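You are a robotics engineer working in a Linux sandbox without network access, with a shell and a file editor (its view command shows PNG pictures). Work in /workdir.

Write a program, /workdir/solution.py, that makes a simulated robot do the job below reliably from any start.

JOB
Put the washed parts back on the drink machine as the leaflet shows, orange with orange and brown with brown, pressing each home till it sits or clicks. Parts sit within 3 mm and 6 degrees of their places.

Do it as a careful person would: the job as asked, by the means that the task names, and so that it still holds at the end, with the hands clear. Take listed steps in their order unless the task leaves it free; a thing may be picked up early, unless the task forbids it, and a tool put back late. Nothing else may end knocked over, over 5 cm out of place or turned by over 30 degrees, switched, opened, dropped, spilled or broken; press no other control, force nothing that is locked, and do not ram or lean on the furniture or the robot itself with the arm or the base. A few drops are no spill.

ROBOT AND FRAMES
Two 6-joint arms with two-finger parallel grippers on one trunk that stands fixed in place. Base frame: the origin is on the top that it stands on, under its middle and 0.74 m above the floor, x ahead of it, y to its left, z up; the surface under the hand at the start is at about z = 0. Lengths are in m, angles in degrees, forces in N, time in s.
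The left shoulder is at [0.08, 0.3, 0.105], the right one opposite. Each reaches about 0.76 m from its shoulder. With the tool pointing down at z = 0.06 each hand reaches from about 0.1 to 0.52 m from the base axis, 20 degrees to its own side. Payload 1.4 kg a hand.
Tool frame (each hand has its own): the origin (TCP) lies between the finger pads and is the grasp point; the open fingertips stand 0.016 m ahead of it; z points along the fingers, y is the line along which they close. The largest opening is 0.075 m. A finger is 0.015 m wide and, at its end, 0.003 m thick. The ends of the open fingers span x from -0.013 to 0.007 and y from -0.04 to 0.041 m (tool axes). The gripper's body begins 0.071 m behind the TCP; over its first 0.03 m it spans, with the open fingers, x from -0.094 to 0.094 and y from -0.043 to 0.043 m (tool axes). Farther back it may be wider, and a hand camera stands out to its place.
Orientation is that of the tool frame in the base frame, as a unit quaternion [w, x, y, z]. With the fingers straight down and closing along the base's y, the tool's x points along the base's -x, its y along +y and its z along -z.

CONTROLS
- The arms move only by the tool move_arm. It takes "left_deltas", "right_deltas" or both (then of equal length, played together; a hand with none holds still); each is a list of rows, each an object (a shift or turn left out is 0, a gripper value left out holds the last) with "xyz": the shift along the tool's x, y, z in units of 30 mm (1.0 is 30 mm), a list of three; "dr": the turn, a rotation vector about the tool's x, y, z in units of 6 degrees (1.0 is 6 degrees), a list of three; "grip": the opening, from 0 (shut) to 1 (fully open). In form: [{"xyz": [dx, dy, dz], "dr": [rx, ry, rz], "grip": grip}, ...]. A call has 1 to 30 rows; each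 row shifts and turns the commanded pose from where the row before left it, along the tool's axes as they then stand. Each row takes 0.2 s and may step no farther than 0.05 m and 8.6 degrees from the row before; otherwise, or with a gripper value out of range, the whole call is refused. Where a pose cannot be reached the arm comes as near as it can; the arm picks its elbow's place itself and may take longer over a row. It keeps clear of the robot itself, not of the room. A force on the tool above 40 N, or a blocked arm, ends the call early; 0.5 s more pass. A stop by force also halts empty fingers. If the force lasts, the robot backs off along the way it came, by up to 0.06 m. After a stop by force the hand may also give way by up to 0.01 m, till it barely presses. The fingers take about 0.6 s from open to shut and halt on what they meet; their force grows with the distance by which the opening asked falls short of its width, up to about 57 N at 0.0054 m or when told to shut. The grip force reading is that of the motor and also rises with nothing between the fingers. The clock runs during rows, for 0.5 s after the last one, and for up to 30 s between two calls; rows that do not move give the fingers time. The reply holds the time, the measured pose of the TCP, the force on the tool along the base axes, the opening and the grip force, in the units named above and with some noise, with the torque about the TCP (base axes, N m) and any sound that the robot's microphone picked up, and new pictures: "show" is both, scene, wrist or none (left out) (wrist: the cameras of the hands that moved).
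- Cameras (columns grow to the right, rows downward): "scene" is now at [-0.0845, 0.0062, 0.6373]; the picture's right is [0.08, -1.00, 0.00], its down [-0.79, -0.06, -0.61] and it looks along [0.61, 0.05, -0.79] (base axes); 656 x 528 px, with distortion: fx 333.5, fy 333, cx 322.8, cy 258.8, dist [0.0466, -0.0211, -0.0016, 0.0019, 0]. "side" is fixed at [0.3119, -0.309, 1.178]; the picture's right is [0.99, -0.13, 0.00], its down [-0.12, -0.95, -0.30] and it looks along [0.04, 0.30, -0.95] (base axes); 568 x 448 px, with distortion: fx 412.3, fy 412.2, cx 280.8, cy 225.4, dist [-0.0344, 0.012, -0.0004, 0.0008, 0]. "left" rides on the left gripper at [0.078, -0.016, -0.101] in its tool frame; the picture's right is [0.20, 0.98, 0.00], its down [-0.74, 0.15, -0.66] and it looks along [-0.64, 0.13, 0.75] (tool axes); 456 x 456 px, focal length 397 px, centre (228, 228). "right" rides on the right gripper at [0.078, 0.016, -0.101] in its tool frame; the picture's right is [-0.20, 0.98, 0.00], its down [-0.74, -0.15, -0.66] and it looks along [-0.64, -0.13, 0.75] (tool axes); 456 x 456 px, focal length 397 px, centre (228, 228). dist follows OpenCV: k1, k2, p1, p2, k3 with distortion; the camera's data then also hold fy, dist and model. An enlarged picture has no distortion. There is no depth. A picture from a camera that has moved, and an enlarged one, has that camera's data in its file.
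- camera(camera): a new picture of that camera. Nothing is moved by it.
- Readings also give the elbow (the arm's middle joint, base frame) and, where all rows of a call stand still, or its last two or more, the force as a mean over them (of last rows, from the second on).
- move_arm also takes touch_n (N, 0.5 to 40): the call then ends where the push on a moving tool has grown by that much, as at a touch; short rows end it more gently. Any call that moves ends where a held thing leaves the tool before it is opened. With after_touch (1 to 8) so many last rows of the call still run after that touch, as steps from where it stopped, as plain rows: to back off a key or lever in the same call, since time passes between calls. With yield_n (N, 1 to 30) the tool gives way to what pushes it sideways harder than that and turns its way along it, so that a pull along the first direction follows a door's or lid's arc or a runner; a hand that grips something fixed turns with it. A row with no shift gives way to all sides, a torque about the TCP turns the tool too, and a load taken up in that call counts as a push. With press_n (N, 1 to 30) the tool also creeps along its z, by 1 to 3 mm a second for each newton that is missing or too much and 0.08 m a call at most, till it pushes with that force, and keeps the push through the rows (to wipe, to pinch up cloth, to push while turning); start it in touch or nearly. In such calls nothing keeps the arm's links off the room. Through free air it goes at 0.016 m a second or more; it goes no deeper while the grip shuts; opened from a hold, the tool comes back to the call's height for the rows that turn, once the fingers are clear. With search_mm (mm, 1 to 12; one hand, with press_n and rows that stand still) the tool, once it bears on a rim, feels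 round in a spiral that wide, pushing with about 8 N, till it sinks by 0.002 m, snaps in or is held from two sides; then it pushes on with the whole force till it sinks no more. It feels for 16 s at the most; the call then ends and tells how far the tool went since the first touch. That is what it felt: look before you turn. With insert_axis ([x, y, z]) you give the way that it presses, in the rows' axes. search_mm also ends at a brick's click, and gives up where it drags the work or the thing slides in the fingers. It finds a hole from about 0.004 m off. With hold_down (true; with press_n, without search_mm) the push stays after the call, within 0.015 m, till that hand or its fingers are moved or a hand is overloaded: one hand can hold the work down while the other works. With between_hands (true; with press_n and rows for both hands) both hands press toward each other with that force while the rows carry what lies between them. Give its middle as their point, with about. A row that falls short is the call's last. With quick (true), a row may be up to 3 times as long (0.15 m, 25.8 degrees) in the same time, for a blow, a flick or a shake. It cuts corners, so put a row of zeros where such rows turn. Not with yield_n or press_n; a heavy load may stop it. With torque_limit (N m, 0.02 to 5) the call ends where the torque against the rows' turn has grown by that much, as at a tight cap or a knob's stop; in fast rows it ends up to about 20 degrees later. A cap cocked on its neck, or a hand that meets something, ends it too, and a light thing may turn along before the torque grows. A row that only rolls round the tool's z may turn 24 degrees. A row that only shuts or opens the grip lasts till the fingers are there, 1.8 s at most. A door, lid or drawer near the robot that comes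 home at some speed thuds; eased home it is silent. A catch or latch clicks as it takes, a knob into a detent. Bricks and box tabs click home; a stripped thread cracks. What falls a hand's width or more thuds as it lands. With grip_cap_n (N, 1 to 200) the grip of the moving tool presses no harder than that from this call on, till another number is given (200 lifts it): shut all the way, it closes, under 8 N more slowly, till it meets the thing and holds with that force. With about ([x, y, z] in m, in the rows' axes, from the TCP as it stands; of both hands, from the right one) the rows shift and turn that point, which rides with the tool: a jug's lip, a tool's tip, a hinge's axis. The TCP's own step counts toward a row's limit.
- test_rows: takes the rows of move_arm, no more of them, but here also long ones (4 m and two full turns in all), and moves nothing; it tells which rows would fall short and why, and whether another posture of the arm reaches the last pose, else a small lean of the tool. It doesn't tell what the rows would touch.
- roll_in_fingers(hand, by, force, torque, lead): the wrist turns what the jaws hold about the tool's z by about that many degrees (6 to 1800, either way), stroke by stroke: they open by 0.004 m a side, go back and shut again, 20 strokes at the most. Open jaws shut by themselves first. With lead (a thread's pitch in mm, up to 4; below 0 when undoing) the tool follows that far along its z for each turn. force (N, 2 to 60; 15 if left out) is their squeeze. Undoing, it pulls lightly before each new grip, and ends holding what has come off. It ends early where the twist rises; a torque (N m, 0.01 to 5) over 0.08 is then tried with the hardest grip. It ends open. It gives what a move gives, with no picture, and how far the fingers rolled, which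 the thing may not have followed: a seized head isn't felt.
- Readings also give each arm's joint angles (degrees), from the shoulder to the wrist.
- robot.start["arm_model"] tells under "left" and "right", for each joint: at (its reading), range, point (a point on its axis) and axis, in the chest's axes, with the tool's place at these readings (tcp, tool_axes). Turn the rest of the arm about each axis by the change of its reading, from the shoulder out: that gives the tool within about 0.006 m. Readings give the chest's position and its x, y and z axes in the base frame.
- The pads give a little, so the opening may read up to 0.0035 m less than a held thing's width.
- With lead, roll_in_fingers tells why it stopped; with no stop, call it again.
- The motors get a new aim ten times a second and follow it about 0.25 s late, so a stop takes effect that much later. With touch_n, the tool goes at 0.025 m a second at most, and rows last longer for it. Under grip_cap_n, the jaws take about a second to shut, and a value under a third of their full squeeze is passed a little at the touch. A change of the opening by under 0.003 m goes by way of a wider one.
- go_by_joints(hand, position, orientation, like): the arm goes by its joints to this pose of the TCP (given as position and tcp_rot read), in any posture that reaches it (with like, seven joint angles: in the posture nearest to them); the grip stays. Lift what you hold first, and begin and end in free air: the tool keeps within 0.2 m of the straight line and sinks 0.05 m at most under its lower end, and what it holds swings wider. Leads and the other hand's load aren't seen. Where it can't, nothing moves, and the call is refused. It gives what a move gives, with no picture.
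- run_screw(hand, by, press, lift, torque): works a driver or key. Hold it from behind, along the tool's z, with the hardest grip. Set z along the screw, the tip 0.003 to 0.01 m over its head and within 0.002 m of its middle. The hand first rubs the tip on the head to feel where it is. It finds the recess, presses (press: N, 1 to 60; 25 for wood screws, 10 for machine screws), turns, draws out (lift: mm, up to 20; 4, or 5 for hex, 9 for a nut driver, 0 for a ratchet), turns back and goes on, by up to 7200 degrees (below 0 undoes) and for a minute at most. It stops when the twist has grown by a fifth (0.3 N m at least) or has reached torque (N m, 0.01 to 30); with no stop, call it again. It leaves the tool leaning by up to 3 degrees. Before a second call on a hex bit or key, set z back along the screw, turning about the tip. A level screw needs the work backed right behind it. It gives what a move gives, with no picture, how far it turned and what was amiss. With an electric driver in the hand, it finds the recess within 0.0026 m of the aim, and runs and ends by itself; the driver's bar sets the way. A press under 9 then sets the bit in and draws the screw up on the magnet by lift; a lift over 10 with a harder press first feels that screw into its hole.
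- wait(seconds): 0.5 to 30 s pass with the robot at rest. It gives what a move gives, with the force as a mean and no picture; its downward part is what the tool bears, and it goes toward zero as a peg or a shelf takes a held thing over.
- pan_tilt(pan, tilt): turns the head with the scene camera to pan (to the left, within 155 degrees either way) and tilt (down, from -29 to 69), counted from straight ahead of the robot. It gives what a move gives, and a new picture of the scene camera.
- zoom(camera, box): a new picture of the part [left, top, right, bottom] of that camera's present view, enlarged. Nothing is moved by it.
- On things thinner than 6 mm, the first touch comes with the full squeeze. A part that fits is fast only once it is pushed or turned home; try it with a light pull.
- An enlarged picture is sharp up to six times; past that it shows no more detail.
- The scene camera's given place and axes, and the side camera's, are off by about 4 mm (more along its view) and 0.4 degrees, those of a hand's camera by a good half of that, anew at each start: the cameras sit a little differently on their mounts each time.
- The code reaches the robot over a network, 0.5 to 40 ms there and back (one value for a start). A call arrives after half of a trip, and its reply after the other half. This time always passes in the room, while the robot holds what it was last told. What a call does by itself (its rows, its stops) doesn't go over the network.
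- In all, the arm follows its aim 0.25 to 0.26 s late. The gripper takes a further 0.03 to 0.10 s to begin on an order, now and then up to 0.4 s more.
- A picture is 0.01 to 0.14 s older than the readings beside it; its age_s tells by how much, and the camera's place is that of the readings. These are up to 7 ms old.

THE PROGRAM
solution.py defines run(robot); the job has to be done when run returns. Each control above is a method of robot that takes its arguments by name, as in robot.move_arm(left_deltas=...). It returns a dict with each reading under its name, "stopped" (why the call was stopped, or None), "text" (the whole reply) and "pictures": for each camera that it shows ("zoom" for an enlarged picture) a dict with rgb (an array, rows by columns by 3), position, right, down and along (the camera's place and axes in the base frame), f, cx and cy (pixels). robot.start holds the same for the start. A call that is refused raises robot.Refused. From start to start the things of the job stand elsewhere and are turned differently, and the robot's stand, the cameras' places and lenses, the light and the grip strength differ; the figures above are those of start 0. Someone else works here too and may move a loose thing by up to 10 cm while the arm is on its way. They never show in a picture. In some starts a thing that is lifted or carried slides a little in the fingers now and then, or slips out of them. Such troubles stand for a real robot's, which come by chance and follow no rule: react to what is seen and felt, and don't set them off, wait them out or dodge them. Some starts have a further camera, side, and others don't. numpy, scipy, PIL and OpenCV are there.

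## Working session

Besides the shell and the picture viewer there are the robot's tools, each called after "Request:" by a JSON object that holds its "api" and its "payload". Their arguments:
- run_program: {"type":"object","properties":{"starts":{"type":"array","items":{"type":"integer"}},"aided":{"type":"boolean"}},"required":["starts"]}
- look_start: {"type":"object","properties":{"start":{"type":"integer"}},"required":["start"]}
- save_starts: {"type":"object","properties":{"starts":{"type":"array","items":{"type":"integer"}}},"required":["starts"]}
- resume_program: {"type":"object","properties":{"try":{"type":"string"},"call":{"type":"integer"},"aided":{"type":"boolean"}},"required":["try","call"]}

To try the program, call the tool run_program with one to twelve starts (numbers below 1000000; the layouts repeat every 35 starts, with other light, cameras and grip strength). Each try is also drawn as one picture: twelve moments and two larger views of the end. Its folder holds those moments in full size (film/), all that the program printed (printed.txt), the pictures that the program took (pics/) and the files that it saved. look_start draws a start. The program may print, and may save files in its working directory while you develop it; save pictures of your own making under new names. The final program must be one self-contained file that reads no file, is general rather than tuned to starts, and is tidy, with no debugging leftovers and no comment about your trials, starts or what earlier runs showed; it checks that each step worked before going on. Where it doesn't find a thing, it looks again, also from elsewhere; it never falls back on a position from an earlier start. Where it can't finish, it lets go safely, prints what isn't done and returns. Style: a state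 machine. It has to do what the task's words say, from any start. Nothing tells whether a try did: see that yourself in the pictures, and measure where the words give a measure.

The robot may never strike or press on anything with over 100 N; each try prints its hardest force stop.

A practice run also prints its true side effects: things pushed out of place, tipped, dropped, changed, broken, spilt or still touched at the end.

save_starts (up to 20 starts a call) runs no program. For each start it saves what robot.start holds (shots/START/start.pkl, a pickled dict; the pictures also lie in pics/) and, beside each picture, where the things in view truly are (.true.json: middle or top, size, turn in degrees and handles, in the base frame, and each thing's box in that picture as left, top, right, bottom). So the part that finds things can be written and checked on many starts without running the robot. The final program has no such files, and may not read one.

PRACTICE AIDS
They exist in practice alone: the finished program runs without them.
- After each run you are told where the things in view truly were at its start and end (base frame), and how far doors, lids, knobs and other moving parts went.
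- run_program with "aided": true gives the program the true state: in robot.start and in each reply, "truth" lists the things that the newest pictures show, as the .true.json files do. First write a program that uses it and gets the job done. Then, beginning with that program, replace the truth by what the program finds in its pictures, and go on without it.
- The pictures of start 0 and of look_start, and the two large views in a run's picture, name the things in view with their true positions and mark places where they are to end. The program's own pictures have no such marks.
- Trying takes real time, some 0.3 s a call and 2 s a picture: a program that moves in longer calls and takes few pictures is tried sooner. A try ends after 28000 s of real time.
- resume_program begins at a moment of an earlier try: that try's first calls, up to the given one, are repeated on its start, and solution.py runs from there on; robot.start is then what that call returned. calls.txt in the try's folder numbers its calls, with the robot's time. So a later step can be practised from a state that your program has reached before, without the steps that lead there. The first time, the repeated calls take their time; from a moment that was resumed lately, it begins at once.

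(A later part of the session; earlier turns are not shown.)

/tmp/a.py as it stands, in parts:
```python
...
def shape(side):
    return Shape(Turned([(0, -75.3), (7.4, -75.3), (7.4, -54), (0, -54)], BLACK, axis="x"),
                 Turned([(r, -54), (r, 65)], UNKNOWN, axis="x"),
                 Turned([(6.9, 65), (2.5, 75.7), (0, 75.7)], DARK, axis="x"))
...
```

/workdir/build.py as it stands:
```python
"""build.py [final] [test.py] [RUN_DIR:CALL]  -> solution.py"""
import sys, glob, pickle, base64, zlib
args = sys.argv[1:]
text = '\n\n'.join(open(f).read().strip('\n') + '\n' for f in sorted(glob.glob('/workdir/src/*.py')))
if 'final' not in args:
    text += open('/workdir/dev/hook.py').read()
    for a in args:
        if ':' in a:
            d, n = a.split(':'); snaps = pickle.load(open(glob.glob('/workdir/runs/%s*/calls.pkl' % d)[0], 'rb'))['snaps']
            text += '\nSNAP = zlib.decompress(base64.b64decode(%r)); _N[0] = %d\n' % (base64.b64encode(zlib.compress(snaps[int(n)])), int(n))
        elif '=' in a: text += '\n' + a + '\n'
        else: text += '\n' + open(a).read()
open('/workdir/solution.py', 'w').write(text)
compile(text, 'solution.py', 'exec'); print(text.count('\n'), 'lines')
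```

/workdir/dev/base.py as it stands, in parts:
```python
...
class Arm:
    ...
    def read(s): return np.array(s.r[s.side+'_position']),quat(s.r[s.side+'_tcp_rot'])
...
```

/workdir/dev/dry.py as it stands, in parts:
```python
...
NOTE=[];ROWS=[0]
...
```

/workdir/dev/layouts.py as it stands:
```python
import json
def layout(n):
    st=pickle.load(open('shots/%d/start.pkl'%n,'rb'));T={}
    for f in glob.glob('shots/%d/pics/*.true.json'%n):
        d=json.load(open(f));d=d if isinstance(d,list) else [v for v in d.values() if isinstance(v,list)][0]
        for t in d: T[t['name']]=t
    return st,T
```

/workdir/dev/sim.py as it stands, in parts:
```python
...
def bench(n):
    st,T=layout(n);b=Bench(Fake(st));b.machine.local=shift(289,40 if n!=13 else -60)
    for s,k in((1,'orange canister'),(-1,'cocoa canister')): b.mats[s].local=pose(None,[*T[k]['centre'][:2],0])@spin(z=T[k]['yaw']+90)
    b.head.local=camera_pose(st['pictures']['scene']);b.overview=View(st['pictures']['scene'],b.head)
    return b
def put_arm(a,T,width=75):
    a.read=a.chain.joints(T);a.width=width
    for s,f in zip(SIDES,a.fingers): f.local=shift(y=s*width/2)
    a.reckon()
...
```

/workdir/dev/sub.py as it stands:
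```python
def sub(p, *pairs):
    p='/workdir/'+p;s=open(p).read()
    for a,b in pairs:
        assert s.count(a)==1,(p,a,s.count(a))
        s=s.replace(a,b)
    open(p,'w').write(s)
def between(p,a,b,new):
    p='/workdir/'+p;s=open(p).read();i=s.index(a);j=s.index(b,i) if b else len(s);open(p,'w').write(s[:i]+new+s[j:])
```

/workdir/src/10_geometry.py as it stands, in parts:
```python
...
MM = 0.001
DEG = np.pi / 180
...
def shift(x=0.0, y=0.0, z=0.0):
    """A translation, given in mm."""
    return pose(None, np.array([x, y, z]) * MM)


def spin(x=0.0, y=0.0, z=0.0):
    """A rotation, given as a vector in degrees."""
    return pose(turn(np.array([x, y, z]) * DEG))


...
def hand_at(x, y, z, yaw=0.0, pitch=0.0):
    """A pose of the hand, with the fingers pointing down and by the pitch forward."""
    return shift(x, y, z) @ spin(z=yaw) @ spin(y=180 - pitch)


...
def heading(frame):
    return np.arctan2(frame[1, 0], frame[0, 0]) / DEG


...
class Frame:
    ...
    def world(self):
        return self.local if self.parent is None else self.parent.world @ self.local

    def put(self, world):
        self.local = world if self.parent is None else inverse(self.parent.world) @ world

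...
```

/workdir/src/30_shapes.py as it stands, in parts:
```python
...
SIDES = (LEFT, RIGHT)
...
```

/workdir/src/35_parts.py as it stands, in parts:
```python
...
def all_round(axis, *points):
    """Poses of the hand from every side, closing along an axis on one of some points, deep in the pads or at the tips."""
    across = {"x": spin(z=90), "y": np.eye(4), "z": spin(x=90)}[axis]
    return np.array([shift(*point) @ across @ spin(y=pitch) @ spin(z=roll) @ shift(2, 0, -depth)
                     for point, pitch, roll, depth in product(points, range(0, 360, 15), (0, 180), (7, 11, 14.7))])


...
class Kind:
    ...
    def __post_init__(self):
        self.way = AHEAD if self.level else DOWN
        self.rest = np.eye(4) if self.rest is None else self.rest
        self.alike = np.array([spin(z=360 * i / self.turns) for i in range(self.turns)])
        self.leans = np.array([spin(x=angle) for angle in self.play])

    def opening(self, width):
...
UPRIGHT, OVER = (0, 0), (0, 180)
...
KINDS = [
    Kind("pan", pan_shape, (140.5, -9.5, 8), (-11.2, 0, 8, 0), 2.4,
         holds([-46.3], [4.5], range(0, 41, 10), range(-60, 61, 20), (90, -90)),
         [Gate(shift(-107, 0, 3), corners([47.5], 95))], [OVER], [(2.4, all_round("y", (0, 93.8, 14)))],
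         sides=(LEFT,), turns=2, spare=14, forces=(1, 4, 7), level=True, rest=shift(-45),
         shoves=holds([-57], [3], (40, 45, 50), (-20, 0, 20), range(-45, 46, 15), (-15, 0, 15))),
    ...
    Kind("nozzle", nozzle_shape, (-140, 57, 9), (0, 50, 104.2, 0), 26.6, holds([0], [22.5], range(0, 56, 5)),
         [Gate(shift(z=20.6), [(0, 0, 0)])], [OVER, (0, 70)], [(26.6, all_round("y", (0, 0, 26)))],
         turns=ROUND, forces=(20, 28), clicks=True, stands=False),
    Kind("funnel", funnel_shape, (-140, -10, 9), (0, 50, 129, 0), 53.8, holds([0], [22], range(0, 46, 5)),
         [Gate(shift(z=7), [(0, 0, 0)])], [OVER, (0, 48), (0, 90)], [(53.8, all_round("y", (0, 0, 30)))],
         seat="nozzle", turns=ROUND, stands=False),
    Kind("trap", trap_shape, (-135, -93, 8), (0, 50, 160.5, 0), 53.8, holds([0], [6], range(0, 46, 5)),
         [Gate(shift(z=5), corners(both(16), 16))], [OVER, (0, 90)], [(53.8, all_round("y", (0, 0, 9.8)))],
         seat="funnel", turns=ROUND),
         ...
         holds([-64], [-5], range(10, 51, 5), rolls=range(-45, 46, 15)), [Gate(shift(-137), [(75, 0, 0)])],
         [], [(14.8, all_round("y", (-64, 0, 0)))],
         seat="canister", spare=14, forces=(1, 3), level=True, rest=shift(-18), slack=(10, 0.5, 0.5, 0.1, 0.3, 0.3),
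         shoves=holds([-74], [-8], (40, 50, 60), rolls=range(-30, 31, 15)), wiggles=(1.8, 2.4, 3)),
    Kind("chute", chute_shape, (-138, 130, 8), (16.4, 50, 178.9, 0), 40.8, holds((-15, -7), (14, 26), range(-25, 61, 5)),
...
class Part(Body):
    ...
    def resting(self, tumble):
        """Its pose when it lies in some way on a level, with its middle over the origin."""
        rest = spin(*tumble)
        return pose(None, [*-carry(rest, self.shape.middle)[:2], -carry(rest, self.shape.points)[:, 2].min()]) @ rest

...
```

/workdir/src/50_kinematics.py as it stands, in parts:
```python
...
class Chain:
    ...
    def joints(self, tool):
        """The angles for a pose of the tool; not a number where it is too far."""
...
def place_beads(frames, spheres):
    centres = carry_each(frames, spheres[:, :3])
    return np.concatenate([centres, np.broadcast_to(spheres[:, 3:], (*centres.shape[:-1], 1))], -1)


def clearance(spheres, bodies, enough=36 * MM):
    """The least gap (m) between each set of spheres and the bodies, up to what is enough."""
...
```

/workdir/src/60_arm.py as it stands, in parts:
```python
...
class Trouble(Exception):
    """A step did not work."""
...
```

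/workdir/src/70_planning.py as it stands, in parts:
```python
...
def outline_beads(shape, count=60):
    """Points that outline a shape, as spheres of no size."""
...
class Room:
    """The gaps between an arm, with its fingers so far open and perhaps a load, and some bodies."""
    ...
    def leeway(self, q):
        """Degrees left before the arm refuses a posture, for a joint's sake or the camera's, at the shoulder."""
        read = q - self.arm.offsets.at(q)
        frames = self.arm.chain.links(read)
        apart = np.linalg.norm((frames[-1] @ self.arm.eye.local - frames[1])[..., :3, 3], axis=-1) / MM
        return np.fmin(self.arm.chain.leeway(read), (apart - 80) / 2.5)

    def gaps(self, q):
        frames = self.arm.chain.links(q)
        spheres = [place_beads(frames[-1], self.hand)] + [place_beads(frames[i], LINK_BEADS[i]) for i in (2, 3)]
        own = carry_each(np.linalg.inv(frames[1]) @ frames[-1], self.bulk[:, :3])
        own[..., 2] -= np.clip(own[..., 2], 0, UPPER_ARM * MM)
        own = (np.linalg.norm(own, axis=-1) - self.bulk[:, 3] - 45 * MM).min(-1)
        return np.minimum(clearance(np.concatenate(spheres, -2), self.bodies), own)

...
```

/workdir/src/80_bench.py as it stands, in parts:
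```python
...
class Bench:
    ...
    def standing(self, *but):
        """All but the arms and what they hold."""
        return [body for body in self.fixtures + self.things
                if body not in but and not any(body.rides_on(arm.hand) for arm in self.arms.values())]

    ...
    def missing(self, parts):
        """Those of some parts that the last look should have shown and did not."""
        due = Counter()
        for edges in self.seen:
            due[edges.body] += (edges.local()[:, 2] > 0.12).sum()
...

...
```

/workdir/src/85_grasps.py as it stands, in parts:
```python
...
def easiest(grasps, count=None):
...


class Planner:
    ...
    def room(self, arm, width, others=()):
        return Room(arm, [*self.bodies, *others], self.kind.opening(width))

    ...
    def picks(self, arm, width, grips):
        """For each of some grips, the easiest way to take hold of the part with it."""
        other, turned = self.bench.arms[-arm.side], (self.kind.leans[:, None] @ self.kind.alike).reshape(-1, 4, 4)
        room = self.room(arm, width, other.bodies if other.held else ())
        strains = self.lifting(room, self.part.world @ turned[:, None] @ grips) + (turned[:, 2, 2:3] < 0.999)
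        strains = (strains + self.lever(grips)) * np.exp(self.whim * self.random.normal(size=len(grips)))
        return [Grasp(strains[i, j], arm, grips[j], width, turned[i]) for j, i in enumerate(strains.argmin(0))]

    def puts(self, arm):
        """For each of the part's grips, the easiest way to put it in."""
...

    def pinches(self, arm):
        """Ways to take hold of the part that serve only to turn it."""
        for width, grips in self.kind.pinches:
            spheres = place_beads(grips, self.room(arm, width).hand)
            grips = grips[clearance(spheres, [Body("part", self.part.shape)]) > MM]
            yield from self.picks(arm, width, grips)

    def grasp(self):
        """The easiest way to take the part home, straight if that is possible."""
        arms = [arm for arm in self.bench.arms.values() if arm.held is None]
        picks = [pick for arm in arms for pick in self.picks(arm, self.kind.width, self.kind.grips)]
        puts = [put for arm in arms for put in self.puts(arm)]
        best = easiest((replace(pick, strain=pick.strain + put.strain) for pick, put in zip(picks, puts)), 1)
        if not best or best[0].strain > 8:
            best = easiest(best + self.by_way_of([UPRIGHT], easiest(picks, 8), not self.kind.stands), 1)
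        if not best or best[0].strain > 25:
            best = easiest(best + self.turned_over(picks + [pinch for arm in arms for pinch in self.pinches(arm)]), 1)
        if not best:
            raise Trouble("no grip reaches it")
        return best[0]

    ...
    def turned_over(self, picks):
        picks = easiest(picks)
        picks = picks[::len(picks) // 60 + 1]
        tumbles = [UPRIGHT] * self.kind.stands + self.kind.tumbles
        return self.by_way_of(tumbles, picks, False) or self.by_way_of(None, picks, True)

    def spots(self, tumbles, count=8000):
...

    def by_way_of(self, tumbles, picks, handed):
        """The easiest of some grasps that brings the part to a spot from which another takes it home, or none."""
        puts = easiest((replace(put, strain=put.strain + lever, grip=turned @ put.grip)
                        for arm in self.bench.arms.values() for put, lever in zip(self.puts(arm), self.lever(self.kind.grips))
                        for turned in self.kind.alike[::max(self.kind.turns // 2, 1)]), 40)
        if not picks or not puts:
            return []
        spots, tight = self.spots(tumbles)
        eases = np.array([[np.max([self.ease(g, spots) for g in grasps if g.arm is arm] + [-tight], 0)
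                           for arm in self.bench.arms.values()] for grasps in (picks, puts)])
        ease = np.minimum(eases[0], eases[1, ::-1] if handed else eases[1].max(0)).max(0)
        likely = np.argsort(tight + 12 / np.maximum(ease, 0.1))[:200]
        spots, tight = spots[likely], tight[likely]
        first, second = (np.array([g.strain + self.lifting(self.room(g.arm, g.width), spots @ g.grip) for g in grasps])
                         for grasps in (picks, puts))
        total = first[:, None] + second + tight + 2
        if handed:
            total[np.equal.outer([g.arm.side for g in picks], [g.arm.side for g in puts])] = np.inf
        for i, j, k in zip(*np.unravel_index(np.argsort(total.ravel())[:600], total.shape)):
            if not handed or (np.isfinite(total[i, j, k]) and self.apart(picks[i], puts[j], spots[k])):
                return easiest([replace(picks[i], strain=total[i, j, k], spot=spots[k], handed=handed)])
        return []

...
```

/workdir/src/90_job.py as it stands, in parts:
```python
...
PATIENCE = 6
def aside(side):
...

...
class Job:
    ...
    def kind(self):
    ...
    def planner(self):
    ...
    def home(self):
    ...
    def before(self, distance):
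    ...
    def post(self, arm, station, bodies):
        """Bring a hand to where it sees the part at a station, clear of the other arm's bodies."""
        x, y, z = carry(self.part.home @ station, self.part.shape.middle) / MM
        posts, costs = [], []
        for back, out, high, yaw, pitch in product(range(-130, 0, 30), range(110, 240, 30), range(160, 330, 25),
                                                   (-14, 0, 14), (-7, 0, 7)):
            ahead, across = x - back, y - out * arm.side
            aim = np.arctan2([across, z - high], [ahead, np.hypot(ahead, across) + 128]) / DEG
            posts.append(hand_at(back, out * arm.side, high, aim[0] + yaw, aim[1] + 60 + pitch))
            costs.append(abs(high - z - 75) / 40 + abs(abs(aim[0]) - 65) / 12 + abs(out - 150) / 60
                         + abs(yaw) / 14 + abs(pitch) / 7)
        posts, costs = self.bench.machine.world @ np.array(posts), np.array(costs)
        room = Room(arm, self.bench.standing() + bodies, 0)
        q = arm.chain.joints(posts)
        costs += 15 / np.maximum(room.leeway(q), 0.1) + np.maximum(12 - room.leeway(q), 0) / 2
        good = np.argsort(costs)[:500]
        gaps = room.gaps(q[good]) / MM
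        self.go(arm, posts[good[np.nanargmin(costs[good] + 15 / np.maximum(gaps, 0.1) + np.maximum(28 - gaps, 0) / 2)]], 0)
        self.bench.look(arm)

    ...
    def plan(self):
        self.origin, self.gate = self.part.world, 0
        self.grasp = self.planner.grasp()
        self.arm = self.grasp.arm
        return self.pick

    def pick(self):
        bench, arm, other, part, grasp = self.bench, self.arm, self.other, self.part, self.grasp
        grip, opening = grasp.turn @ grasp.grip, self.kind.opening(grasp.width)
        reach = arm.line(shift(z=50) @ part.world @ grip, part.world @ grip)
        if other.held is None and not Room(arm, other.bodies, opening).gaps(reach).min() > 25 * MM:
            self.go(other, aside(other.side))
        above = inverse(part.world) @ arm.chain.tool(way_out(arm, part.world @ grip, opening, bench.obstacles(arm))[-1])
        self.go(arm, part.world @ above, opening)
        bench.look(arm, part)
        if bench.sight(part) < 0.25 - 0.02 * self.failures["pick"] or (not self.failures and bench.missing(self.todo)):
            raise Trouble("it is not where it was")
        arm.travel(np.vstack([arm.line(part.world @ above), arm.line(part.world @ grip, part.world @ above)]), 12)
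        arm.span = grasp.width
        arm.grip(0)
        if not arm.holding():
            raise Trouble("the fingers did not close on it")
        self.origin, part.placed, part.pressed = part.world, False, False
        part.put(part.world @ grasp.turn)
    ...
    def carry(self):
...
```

```bash
cd /workdir; cat > /tmp/p13.py <<'EOF'
exec(open('/workdir/dev/sim.py').read())
for n,names in ((13,('pan','grille','panel')),(0,('pan',))):
  b=bench(n)
  for part in [p for p in b.parts if p.name in names]:
   for side in SIDES:
    arm=b.arms[side];station=part.kind.before(0,-side)
    x,y,z=carry(part.home@station,part.shape.middle)/MM
    P=list(product(range(-220,60,30),range(110,270,30),range(110,330,25),(-24,-12,0,12,24),(-14,-7,0,7,14)));posts=[];costs=[]
    for back,out,high,yaw,pitch in P:
        ahead,across=x-back,y-out*arm.side
        aim=np.arctan2([across,z-high],[ahead,np.hypot(ahead,across)+128])/DEG
        posts.append(hand_at(back,out*arm.side,high,aim[0]+yaw,aim[1]+60+pitch))
        costs.append(abs(high-z-75)/40+abs(abs(aim[0])-65)/12+abs(out-150)/60+abs(yaw)/14+abs(pitch)/7)
    posts=b.machine.world@np.array(posts);costs=np.array(costs);room=Room(arm,b.standing(),0);q=arm.chain.joints(posts);l=room.leeway(q)
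    c=costs+15/np.maximum(l,.1)+np.maximum(12-l,0)/2
    print(n,part.name,arm.name,(x,y,z),[(P[i],round(costs[i],1),round(l[i]),round(room.gaps(q[i])/MM)) for i in np.argsort(c)[:4]])
EOF
python3 /tmp/p13.py
```

```text
13 pan left (np.float64(-118.2), np.float64(0.0), np.float64(19.7)) [((-220, 140, 110, 0, 0), np.float64(1.5), 21, 32), ((-160, 110, 110, 0, 0), np.float64(1.4), 18, 36), ((-190, 140, 135, 0, 0), np.float64(1.4), 16, 36), ((-190, 110, 110, 0, 0), np.float64(1.7), 25, 28)]
13 pan right (np.float64(-118.2), np.float64(0.0), np.float64(19.7)) [((-190, 110, 160, 0, 0), np.float64(3.0), 12, 30), ((-100, 140, 110, 0, 0), np.float64(3.2), 13, 28), ((-160, 110, 160, 0, -7), np.float64(3.6), 15, 15), ((-160, 110, 185, 0, 0), np.float64(3.3), 12, 25)]
13 grille left (np.float64(-11.248892010533034), np.float64(2.5598368940795106), np.float64(49.3412724688528)) [((-70, 140, 135, 0, 0), np.float64(0.6), 22, 14), ((-70, 140, 110, 0, 0), np.float64(0.7), 18, 13), ((-70, 110, 135, 0, 0), np.float64(1.2), 32, 11), ((-70, 140, 160, 0, 0), np.float64(1.2), 30, 14)]
13 grille right (np.float64(-11.248892010533034), np.float64(-2.5598368940795106), np.float64(49.3412724688528)) [((-40, 140, 135, 0, 0), np.float64(1.5), 24, 10), ((-70, 140, 160, 0, 0), np.float64(1.2), 14, 14), ((-40, 140, 110, 0, 0), np.float64(1.6), 20, 10), ((-40, 110, 135, 0, 0), np.float64(1.8), 22, -4)]
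13 panel left (np.float64(-38.300000000000004), np.float64(-6.123233995736796e-18), np.float64(187.4)) [((-100, 140, 260, 0, 0), np.float64(0.3), 28, 36), ((-130, 170, 260, 0, 0), np.float64(0.7), 25, 36), ((-100, 140, 235, 0, 0), np.float64(1.0), 37, 36), ((-100, 170, 260, 0, 0), np.float64(0.8), 24, 36)]
13 panel right (np.float64(-38.300000000000004), np.float64(-6.123233995736796e-18), np.float64(187.4)) [((-100, 110, 260, 0, 0), np.float64(1.1), 15, 36), ((-100, 110, 235, 0, 0), np.float64(1.7), 23, 36), ((-130, 140, 235, 0, 0), np.float64(1.5), 14, 35), ((-100, 140, 235, -12, 0), np.float64(1.8), 18, 36)]
0 pan left (np.float64(-118.2), np.float64(0.0), np.float64(19.7)) [((-190, 110, 160, 0, 0), np.float64(3.0), 14, 36), ((-190, 140, 160, 0, -7), np.float64(3.0), 13, 18), ((-190, 140, 160, 12, 0), np.float64(2.8), 12, 35), ((-220, 110, 135, 0, 0), np.float64(3.2), 14, 36)]
0 pan right (np.float64(-118.2), np.float64(0.0), np.float64(19.7)) [((-220, 140, 110, 0, 0), np.float64(1.5), 15, 36), ((-190, 110, 110, 0, 0), np.float64(1.7), 18, 36), ((-190, 140, 160, 0, 0), np.float64(2.0), 19, 36), ((-220, 140, 135, 0, 0), np.float64(2.1), 20, 36)]
```

```bash
cd /workdir; python3 - <<'EOF'
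exec(open('/workdir/dev/sub.py').read())
sub('src/90_job.py',("product(range(-130, 0, 30), range(110, 240, 30)","product(range(-190, 0, 30), range(110, 240, 30)"))
EOF
(python3 dev/dry.py 13 9 > /tmp/d1.txt 2>&1 &); python3 dev/dry.py 19 0 > /tmp/d2.txt 2>&1; sleep 30; cat /tmp/d1.txt /tmp/d2.txt
cat > dev/topple.py <<'EOF'
"""planning for toppled parts: python3 dev/topple.py layout seed [kinds]"""
import os,sys
ARGS=sys.argv[1:];sys.argv=sys.argv[:1]
exec(open('/workdir/dev/dry.py').read())
rng=np.random.default_rng(int(ARGS[1]));n=int(ARGS[0])
for kind in KINDS:
  if ARGS[2:] and kind.name not in ARGS[2:]: continue
  for tumble in (UPRIGHT,*kind.tumbles):
    b=bench(n);J=Job(b.robot);J.bench=b;NOTE.clear();t0=time.time()
    part=[p for p in b.parts if p.kind is kind][rng.integers(len(kind.sides))];k=b.parts.index(part)
    for p in b.parts[:k]: p.parent=b.machine;p.local=p.home
    J.todo=[part]
    for s,a in b.arms.items(): put_arm(a,aside(s))
    while True:
        T=shift(rng.uniform(100,480),part.side*rng.uniform(-20,380))@spin(z=rng.uniform(-180,180))@part.resting(tumble)
        if clearance(place_beads(T,outline_beads(part.shape)),[x for x in b.standing(part) if x is not b.table and x.name!='mat'])<3*MM: continue
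        for z in (0,8.1):
            if clearance(place_beads(shift(z=z)@T,outline_beads(part.shape)),list(b.mats.values()))>0: break
        else: continue
        part.put(shift(z=z)@T);break
    at=(part.middle/MM).round();STATE=J.plan;steps=0
    while STATE and STATE.__name__!='align' and steps<16:
        try:
            name=STATE.__name__;t1=time.time();STATE=STATE();steps+=1
            if name=='plan': NOTE.append('%s%s w%g s%.0f %.0fs'%(J.grasp.arm.name[0],'' if J.grasp.spot is None else ':hand' if J.grasp.handed else ':stage',J.grasp.width,J.grasp.strain,time.time()-t1)+('' if J.grasp.spot is None else ' z%.0f up%.1f'%(J.grasp.spot[2,3]/MM,J.grasp.spot[2,2])))
        except Trouble as e: NOTE.append('FAIL %s: %s'%(STATE.__name__,e));break
    print(part.title,tumble,at,round(heading(part.world)),NOTE,flush=True)
EOF
(python3 dev/topple.py 3 0 pan grille nozzle funnel trap panel > /tmp/t1.txt 2>&1 &) ; timeout 400 python3 dev/topple.py 3 1 canister auger chute lid > /tmp/t2.txt 2>&1; cat /tmp/t1.txt /tmp/t2.txt
```

```text
    pan carry right [[-18.0, -14.0, 110.0, 75.0, 86.0, -25.0], [-14.0, -21.0, 114.0, 94.0, 59.0, -104.0]] [13.26 -6.5 ] [{}, {}] other [494. 134.  65.]
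13 89s travel 431s ['FAIL pan carry: the pose is out of reach', 'stage:grille', 'grille:set_down:5s', 'grille:carry:3s', 'plan left chute 6s s7', 'stage:left chute', 'stage:left lid', 'plan panel 8s s11', 'hand:panel']
9 71s travel 410s ['pan:carry:3s', 'stage:grille', 'grille:set_down:4s', 'grille:carry:4s', 'stage:right chute', 'panel:carry:3s']
19 72s travel 413s ['pan:carry:4s', 'stage:grille', 'grille:set_down:3s', 'grille:carry:3s', 'plan right chute 7s s7', 'stage:right chute']
0 61s travel 392s ['pan:carry:2s', 'stage:grille', 'grille:set_down:5s', 'grille:carry:3s']
pan (0, 0) [123. 132.   9.] 0 ['r w2.4 s4 0s']
pan (0, 180) [222. 299.  17.] 81 ['FAIL plan: no grip reaches it']
grille (0, 0) [ 383. -321.   18.] 0 ['r:stage w2.8 s12 2s z0 up1.0', 'grille:set_down:5s', 'r w2.8 s5 0s', 'grille:carry:3s']
grille (169, 0) [ 128. -170.   10.] -26 ['FAIL plan: no grip reaches it']
right nozzle (0, 0) [ 360. -310.   24.] 0 ['r w26.6 s4 0s']
left nozzle (0, 180) [316. 310.  24.] -168 ['FAIL plan: no grip reaches it']
left nozzle (0, 70) [314. 174.  19.] 0 ['l:stage w26.6 s12 5s z6 up0.3', 'left nozzle:set_down:2s', 'l w26.6 s4 0s']
right funnel (0, 0) [ 133. -258.   18.] 0 ['l w53.8 s3 0s']
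right funnel (0, 180) [109. -45.  18.] -42 ['FAIL plan: no grip reaches it']
left funnel (0, 48) [400. 203.  25.] -100 ['FAIL plan: no grip reaches it']
right funnel (0, 90) [ 194. -210.   27.] 0 ['r:stage w53.8 s7 7s z5 up0.7', 'r w53.8 s2 0s']
right trap (0, 0) [ 219. -266.   15.] 0 ['r w53.8 s3 0s']
left trap (0, 180) [191. 309.   7.] -149 ['FAIL plan: no grip reaches it']
left trap (0, 90) [234. 188.  35.] -26 ['FAIL plan: no grip reaches it']
panel (0, 0) [ 162. -321.   27.] -90 ['r:hand w5 s12 3s z0 up1.0', 'panel:set_down:6s', 'l w5 s4 0s', 'panel:carry:3s', 'panel:carry:3s']
panel (90, 0) [ 359. -315.   11.] -90 ['r:hand w54.8 s12 4s z240 up-0.3', 'l w5 s4 0s']
panel (-90, 0) [ 464. -267.   11.] -90 ['r:hand w54.8 s13 4s z236 up0.9', 'l w5 s4 0s']
left canister (0, 0) [255. 200.  48.] 0 ['l:stage w2.9 s7 6s z0 up1.0', 'l w56 s2 0s']
    right canister set_down right [[19.0, 25.0, 105.0, 79.0, 127.0, -48.0], [85.0, -22.0, 135.0, 38.0, 126.0, 47.0]] [ 9.39 24.8 ] [{'others': 20, 'mat': 15, 'chute': 2}, {'table': 15}] other [150. 470. 190.]
right canister (90, 0) [ 284. -372.   36.] 166 ['r:stage w2.9 s9 3s z0 up1.0', 'FAIL set_down: no free way was found']
left canister (-90, 0) [360. 295.  36.] 0 ['l:stage w36.5 s10 3s z70 up0.0', 'left canister:set_down:5s', 'r w56 s4 0s', 'left canister:carry:2s']
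right canister (0, 180) [ 175. -378.   40.] 0 ['r:stage w56 s10 5s z70 up0.0', 'right canister:set_down:4s', 'l w56 s3 0s']
left canister (0, 90) [128.  83.  70.] 0 ['r:stage w56 s6 8s z70 up0.0', 'l w56 s2 0s']
left auger (0, 0) [260. 246.  16.] -16 ['FAIL plan: no grip reaches it']
left chute (0, 0) [419. 271.  30.] 0 ['l w40.8 s2 0s']
right chute (0, 180) [ 270. -127.   30.] 40 ['FAIL plan: no grip reaches it']
left chute (90, 0) [319. 369.  28.] 0 ['l:stage w42.9 s11 7s z10 up0.3', 'left chute:set_down:3s', 'l w40.8 s4 0s']
left chute (-90, 0) [401. 284.  28.] 0 ['l:stage w42.9 s8 9s z10 up0.3', 'left chute:set_down:3s', 'l w40.8 s2 0s']
left chute (0, -90) [392. 190.  33.] -126 ['FAIL plan: no grip reaches it']
right chute (0, 70) [ 171. -137.   18.] 0 ['l:stage w40.8 s6 10s z10 up0.3', 'r w40.8 s2 0s', 'right chute:pick:2s']
left lid (0, 0) [476. 283.  18.] 0 ['l w13 s2 0s']
right lid (0, 180) [ 106. -101.   10.] 0 ['l:hand w57.4 s7 7s z241 up-0.3', 'r w13 s3 0s']
left lid (151, 0) [423. 222.  20.] 110 ['FAIL plan: no grip reaches it']
```

```bash
cd /workdir; cat > /tmp/e5.py <<'EOF'
exec(open('/workdir/dev/sub.py').read())
G='src/85_grasps.py'
sub(G,
("""            yield from self.picks(arm, width, grips)
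""","""            yield from (replace(pick, strain=pick.strain + 2) for pick in self.picks(arm, width, grips))
"""),
("self.by_way_of([UPRIGHT], easiest(picks, 8), not self.kind.stands), 1)","self.by_way_of([UPRIGHT], easiest(picks, 8), self.endings(), not self.kind.stands), 1)"),
("""        picks = easiest(picks)
        picks = picks[::len(picks) // 60 + 1]
        tumbles = [UPRIGHT] * self.kind.stands + self.kind.tumbles
        return self.by_way_of(tumbles, picks, False) or self.by_way_of(None, picks, True)
""",'''        """A grasp that lays the part down better, or hands it over, or at least brings it out into the open."""
        picks, endings = easiest(picks), self.endings()
        picks = picks[::len(picks) // 60 + 1]
        tumbles = [UPRIGHT] * self.kind.stands + self.kind.tumbles
        return (self.by_way_of(tumbles, picks, endings, False) or self.by_way_of(None, picks, endings, True)
                or self.by_way_of([tumble for tumble in tumbles if tumble != OVER], picks, picks, False))

    def endings(self):
        """The easiest ways to put the part in, with either hand and from either of its ends."""
        levers, ends = self.lever(self.kind.grips), self.kind.alike[::max(self.kind.turns // 2, 1)]
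        return easiest((replace(put, strain=put.strain + lever, grip=turned @ put.grip) for arm in self.bench.arms.values()
                        for put, lever in zip(self.puts(arm), levers) for turned in ends), 40)
'''),
)
between(G,"    def by_way_of(","        if not picks or not puts:",'''    def by_way_of(self, tumbles, picks, puts, handed):
        """The easiest of some grasps that brings the part to a spot where one of some others gets it, or none."""
''')
sub('src/35_parts.py',("""[], [(14.8, all_round("y", (-64, 0, 0)))],""","""[], [(14.8, all_round("y", (-64, 0, 0))), (13.4, all_round("y", (-10, 0, 0), (40, 0, 0)))],"""))
sub('src/90_job.py',
("""        posts, costs = self.bench.machine.world @ np.array(posts), np.array(costs)
""","""        posts, costs = np.array([*self.bench.machine.world @ posts, aside(arm.side)]), np.array([*costs, 40])
"""),
("        good = np.argsort(costs)[:500]\n","        good = np.r_[np.argsort(costs)[:500], -1]\n"))
EOF
python3 /tmp/e5.py; (python3 dev/dry.py 13 > /tmp/d1.txt 2>&1;  python3 dev/topple.py 5 2 auger chute > /tmp/t1.txt 2>&1 ) & timeout 400 python3 dev/topple.py 5 3 nozzle funnel trap lid > /tmp/t2.txt 2>&1; wait; cat /tmp/d1.txt /tmp/t1.txt /tmp/t2.txt
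```

```text
13 90s travel 457s ['pan:carry:3s', 'stage:grille', 'grille:set_down:6s', 'grille:carry:2s', 'stage:left chute', 'stage:left lid', 'plan panel 8s s11', 'hand:panel']
right auger (0, 0) [121. -90.   7.] 126 ['r:stage w13.4 s12 19s z7 up1.0', 'r:stage w13.4 s12 24s z7 up1.0', 'r:stage w13.4 s12 22s z7 up1.0', 'r:stage w13.4 s12 22s z7 up1.0']
left chute (0, 0) [468. 253.  30.] 0 ['l w40.8 s2 0s']
left chute (0, 180) [231. 184.  30.] -39 ['FAIL plan: no grip reaches it']
left chute (90, 0) [279. 258.  28.] 0 ['l:stage w49.6 s10 5s z0 up1.0', 'left chute:set_down:4s', 'l w40.8 s2 0s', 'left chute:carry:3s']
left chute (-90, 0) [177. 334.  28.] -85 ['l:stage w42.9 s11 13s z20 up0.0', 'r:stage w42.9 s9 26s z20 up0.0', 'left chute:pick:2s', 'r:stage w42.9 s9 18s z20 up0.0', 'r:stage w42.9 s9 17s z20 up0.0']
left chute (0, -90) [296. 217.  33.] 0 ['l:stage w42.9 s11 10s z25 up0.0', 'r:stage w42.9 s10 20s z25 up0.0', 'l:stage w40.8 s19 4s z0 up1.0', 'l w40.8 s3 0s']
left chute (0, 70) [439. 225.  26.] 0 ['l w40.8 s6 0s']
right nozzle (0, 0) [ 190. -301.   16.] 0 ['r w26.6 s5 0s']
left nozzle (0, 180) [136. 153.  16.] 172 ['FAIL plan: no grip reaches it']
left nozzle (0, 70) [279. 289.  19.] 0 ['l:stage w26.6 s13 6s z6 up0.3', 'l w26.6 s5 0s']
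left funnel (0, 0) [263. 283.  26.] 0 ['l w53.8 s2 0s']
left funnel (0, 180) [156. 259.  18.] 105 ['FAIL plan: no grip reaches it']
left funnel (0, 48) [169. 279.  25.] 0 ['l w53.8 s4 0s']
left funnel (0, 90) [164. 366.  35.] 0 ['l:stage w53.8 s10 3s z5 up0.7', 'l w53.8 s2 0s']
right trap (0, 0) [132. -57.   7.] 0 ['r w53.8 s3 0s']
right trap (0, 180) [148. -99.   7.] 177 ['FAIL plan: no grip reaches it']
right trap (0, 90) [ 181. -198.   27.] 0 ['l:stage w53.8 s8 9s z27 up0.0', 'r w53.8 s2 0s']
right lid (0, 0) [ 248. -132.   18.] 0 ['r:stage w13 s7 4s z0 up1.0', 'right lid:set_down:2s', 'r w13 s2 0s']
left lid (0, 180) [460. 317.  18.] -92 ['FAIL plan: no grip reaches it']
left lid (151, 0) [221. 227.  20.] 0 ['r:hand w8 s10 6s z231 up0.8', 'l w13 s2 0s']
```

```bash
cd /workdir; cat > /tmp/e6.py <<'EOF'
exec(open('/workdir/dev/sub.py').read())
G='src/85_grasps.py'
sub(G,
("""        other, turned = self.bench.arms[-arm.side], (self.kind.leans[:, None] @ self.kind.alike).reshape(-1, 4, 4)
""","""        other, turned = self.bench.arms[-arm.side], self.kind.stances
"""),
("self.kind.alike[::max(self.kind.turns // 2, 1)]","self.kind.stances[::max(self.kind.turns // 2, 1)]"))
sub('src/35_parts.py',
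("        self.leans = np.array([spin(x=angle) for angle in self.play])\n","        self.stances = np.array([spin(x=angle) @ turned for angle in self.play for turned in self.alike])\n"),
("wiggles=(1.8, 2.4, 3)),","wiggles=(1.8, 2.4, 3),\n         play=(0, -15, 15, -30, 30)),"),
("""[(26.6, all_round("y", (0, 0, 26)))]""","""[(26.6, all_round("y", (0, 0, 26), (0, 0, 21)))]"""),
("""[(53.8, all_round("y", (0, 0, 30)))]""","""[(53.8, all_round("y", (0, 0, 30), (0, 0, 24)))]"""),
("""[(53.8, all_round("y", (0, 0, 9.8)))]""","""[(53.8, all_round("y", (0, 0, 9.8), (0, 0, 6)))]"""),
)
sub('src/90_job.py',
("""        self.origin, self.gate = self.part.world, 0
        self.grasp = self.planner.grasp()
        self.arm = self.grasp.arm
""","""        if self.failures["regrasp"] >= PATIENCE:
            raise Trouble("no grip takes it home")
        self.origin, self.gate = self.part.world, 0
        self.grasp = self.planner.grasp()
        self.arm = self.grasp.arm
        self.failures["regrasp"] += self.grasp.spot is not None
"""),
("(not self.failures and bench.missing(self.todo))","(not self.failures[\"pick\"] and bench.missing(self.todo))"))
EOF
python3 /tmp/e6.py; (python3 dev/topple.py 5 2 auger > /tmp/t1.txt 2>&1; python3 dev/dry.py 3 >> /tmp/t1.txt 2>&1 ) & timeout 400 python3 dev/topple.py 5 3 nozzle funnel trap > /tmp/t2.txt 2>&1; wait; cat /tmp/t1.txt /tmp/t2.txt
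```

```text
right auger (0, 0) [121. -90.   7.] 0 ['l:stage w13.4 s12 8s z7 up1.0', 'r w14.8 s6 0s']
3 54s travel 410s ['stage:grille', 'grille:set_down:3s', 'grille:carry:2s', 'stage:right chute']
right nozzle (0, 0) [ 190. -301.   16.] 0 ['r w26.6 s5 0s']
left nozzle (0, 180) [136. 153.  16.] 172 ['FAIL plan: no grip reaches it']
left nozzle (0, 70) [279. 289.  19.] 0 ['l:stage w26.6 s13 6s z6 up0.3', 'l w26.6 s5 0s']
left funnel (0, 0) [263. 283.  26.] 0 ['l w53.8 s2 0s']
left funnel (0, 180) [156. 259.  18.] 105 ['FAIL plan: no grip reaches it']
left funnel (0, 48) [169. 279.  25.] 0 ['l w53.8 s4 0s']
left funnel (0, 90) [164. 366.  35.] 0 ['l:stage w53.8 s10 5s z5 up0.7', 'left funnel:set_down:3s', 'l w53.8 s2 0s']
right trap (0, 0) [132. -57.   7.] 0 ['r w53.8 s3 0s']
right trap (0, 180) [148. -99.   7.] 0 ['r:stage w53.8 s13 6s z27 up0.0', 'r w53.8 s2 0s']
right trap (0, 90) [ 181. -198.   27.] 0 ['l:stage w53.8 s9 8s z27 up0.0', 'r w53.8 s3 0s']
```

```bash
cd /workdir; python3 build.py SKIP=1 DROPS=0.3; cp -r src old/src_ctx10a
```

```text
2482 lines
```

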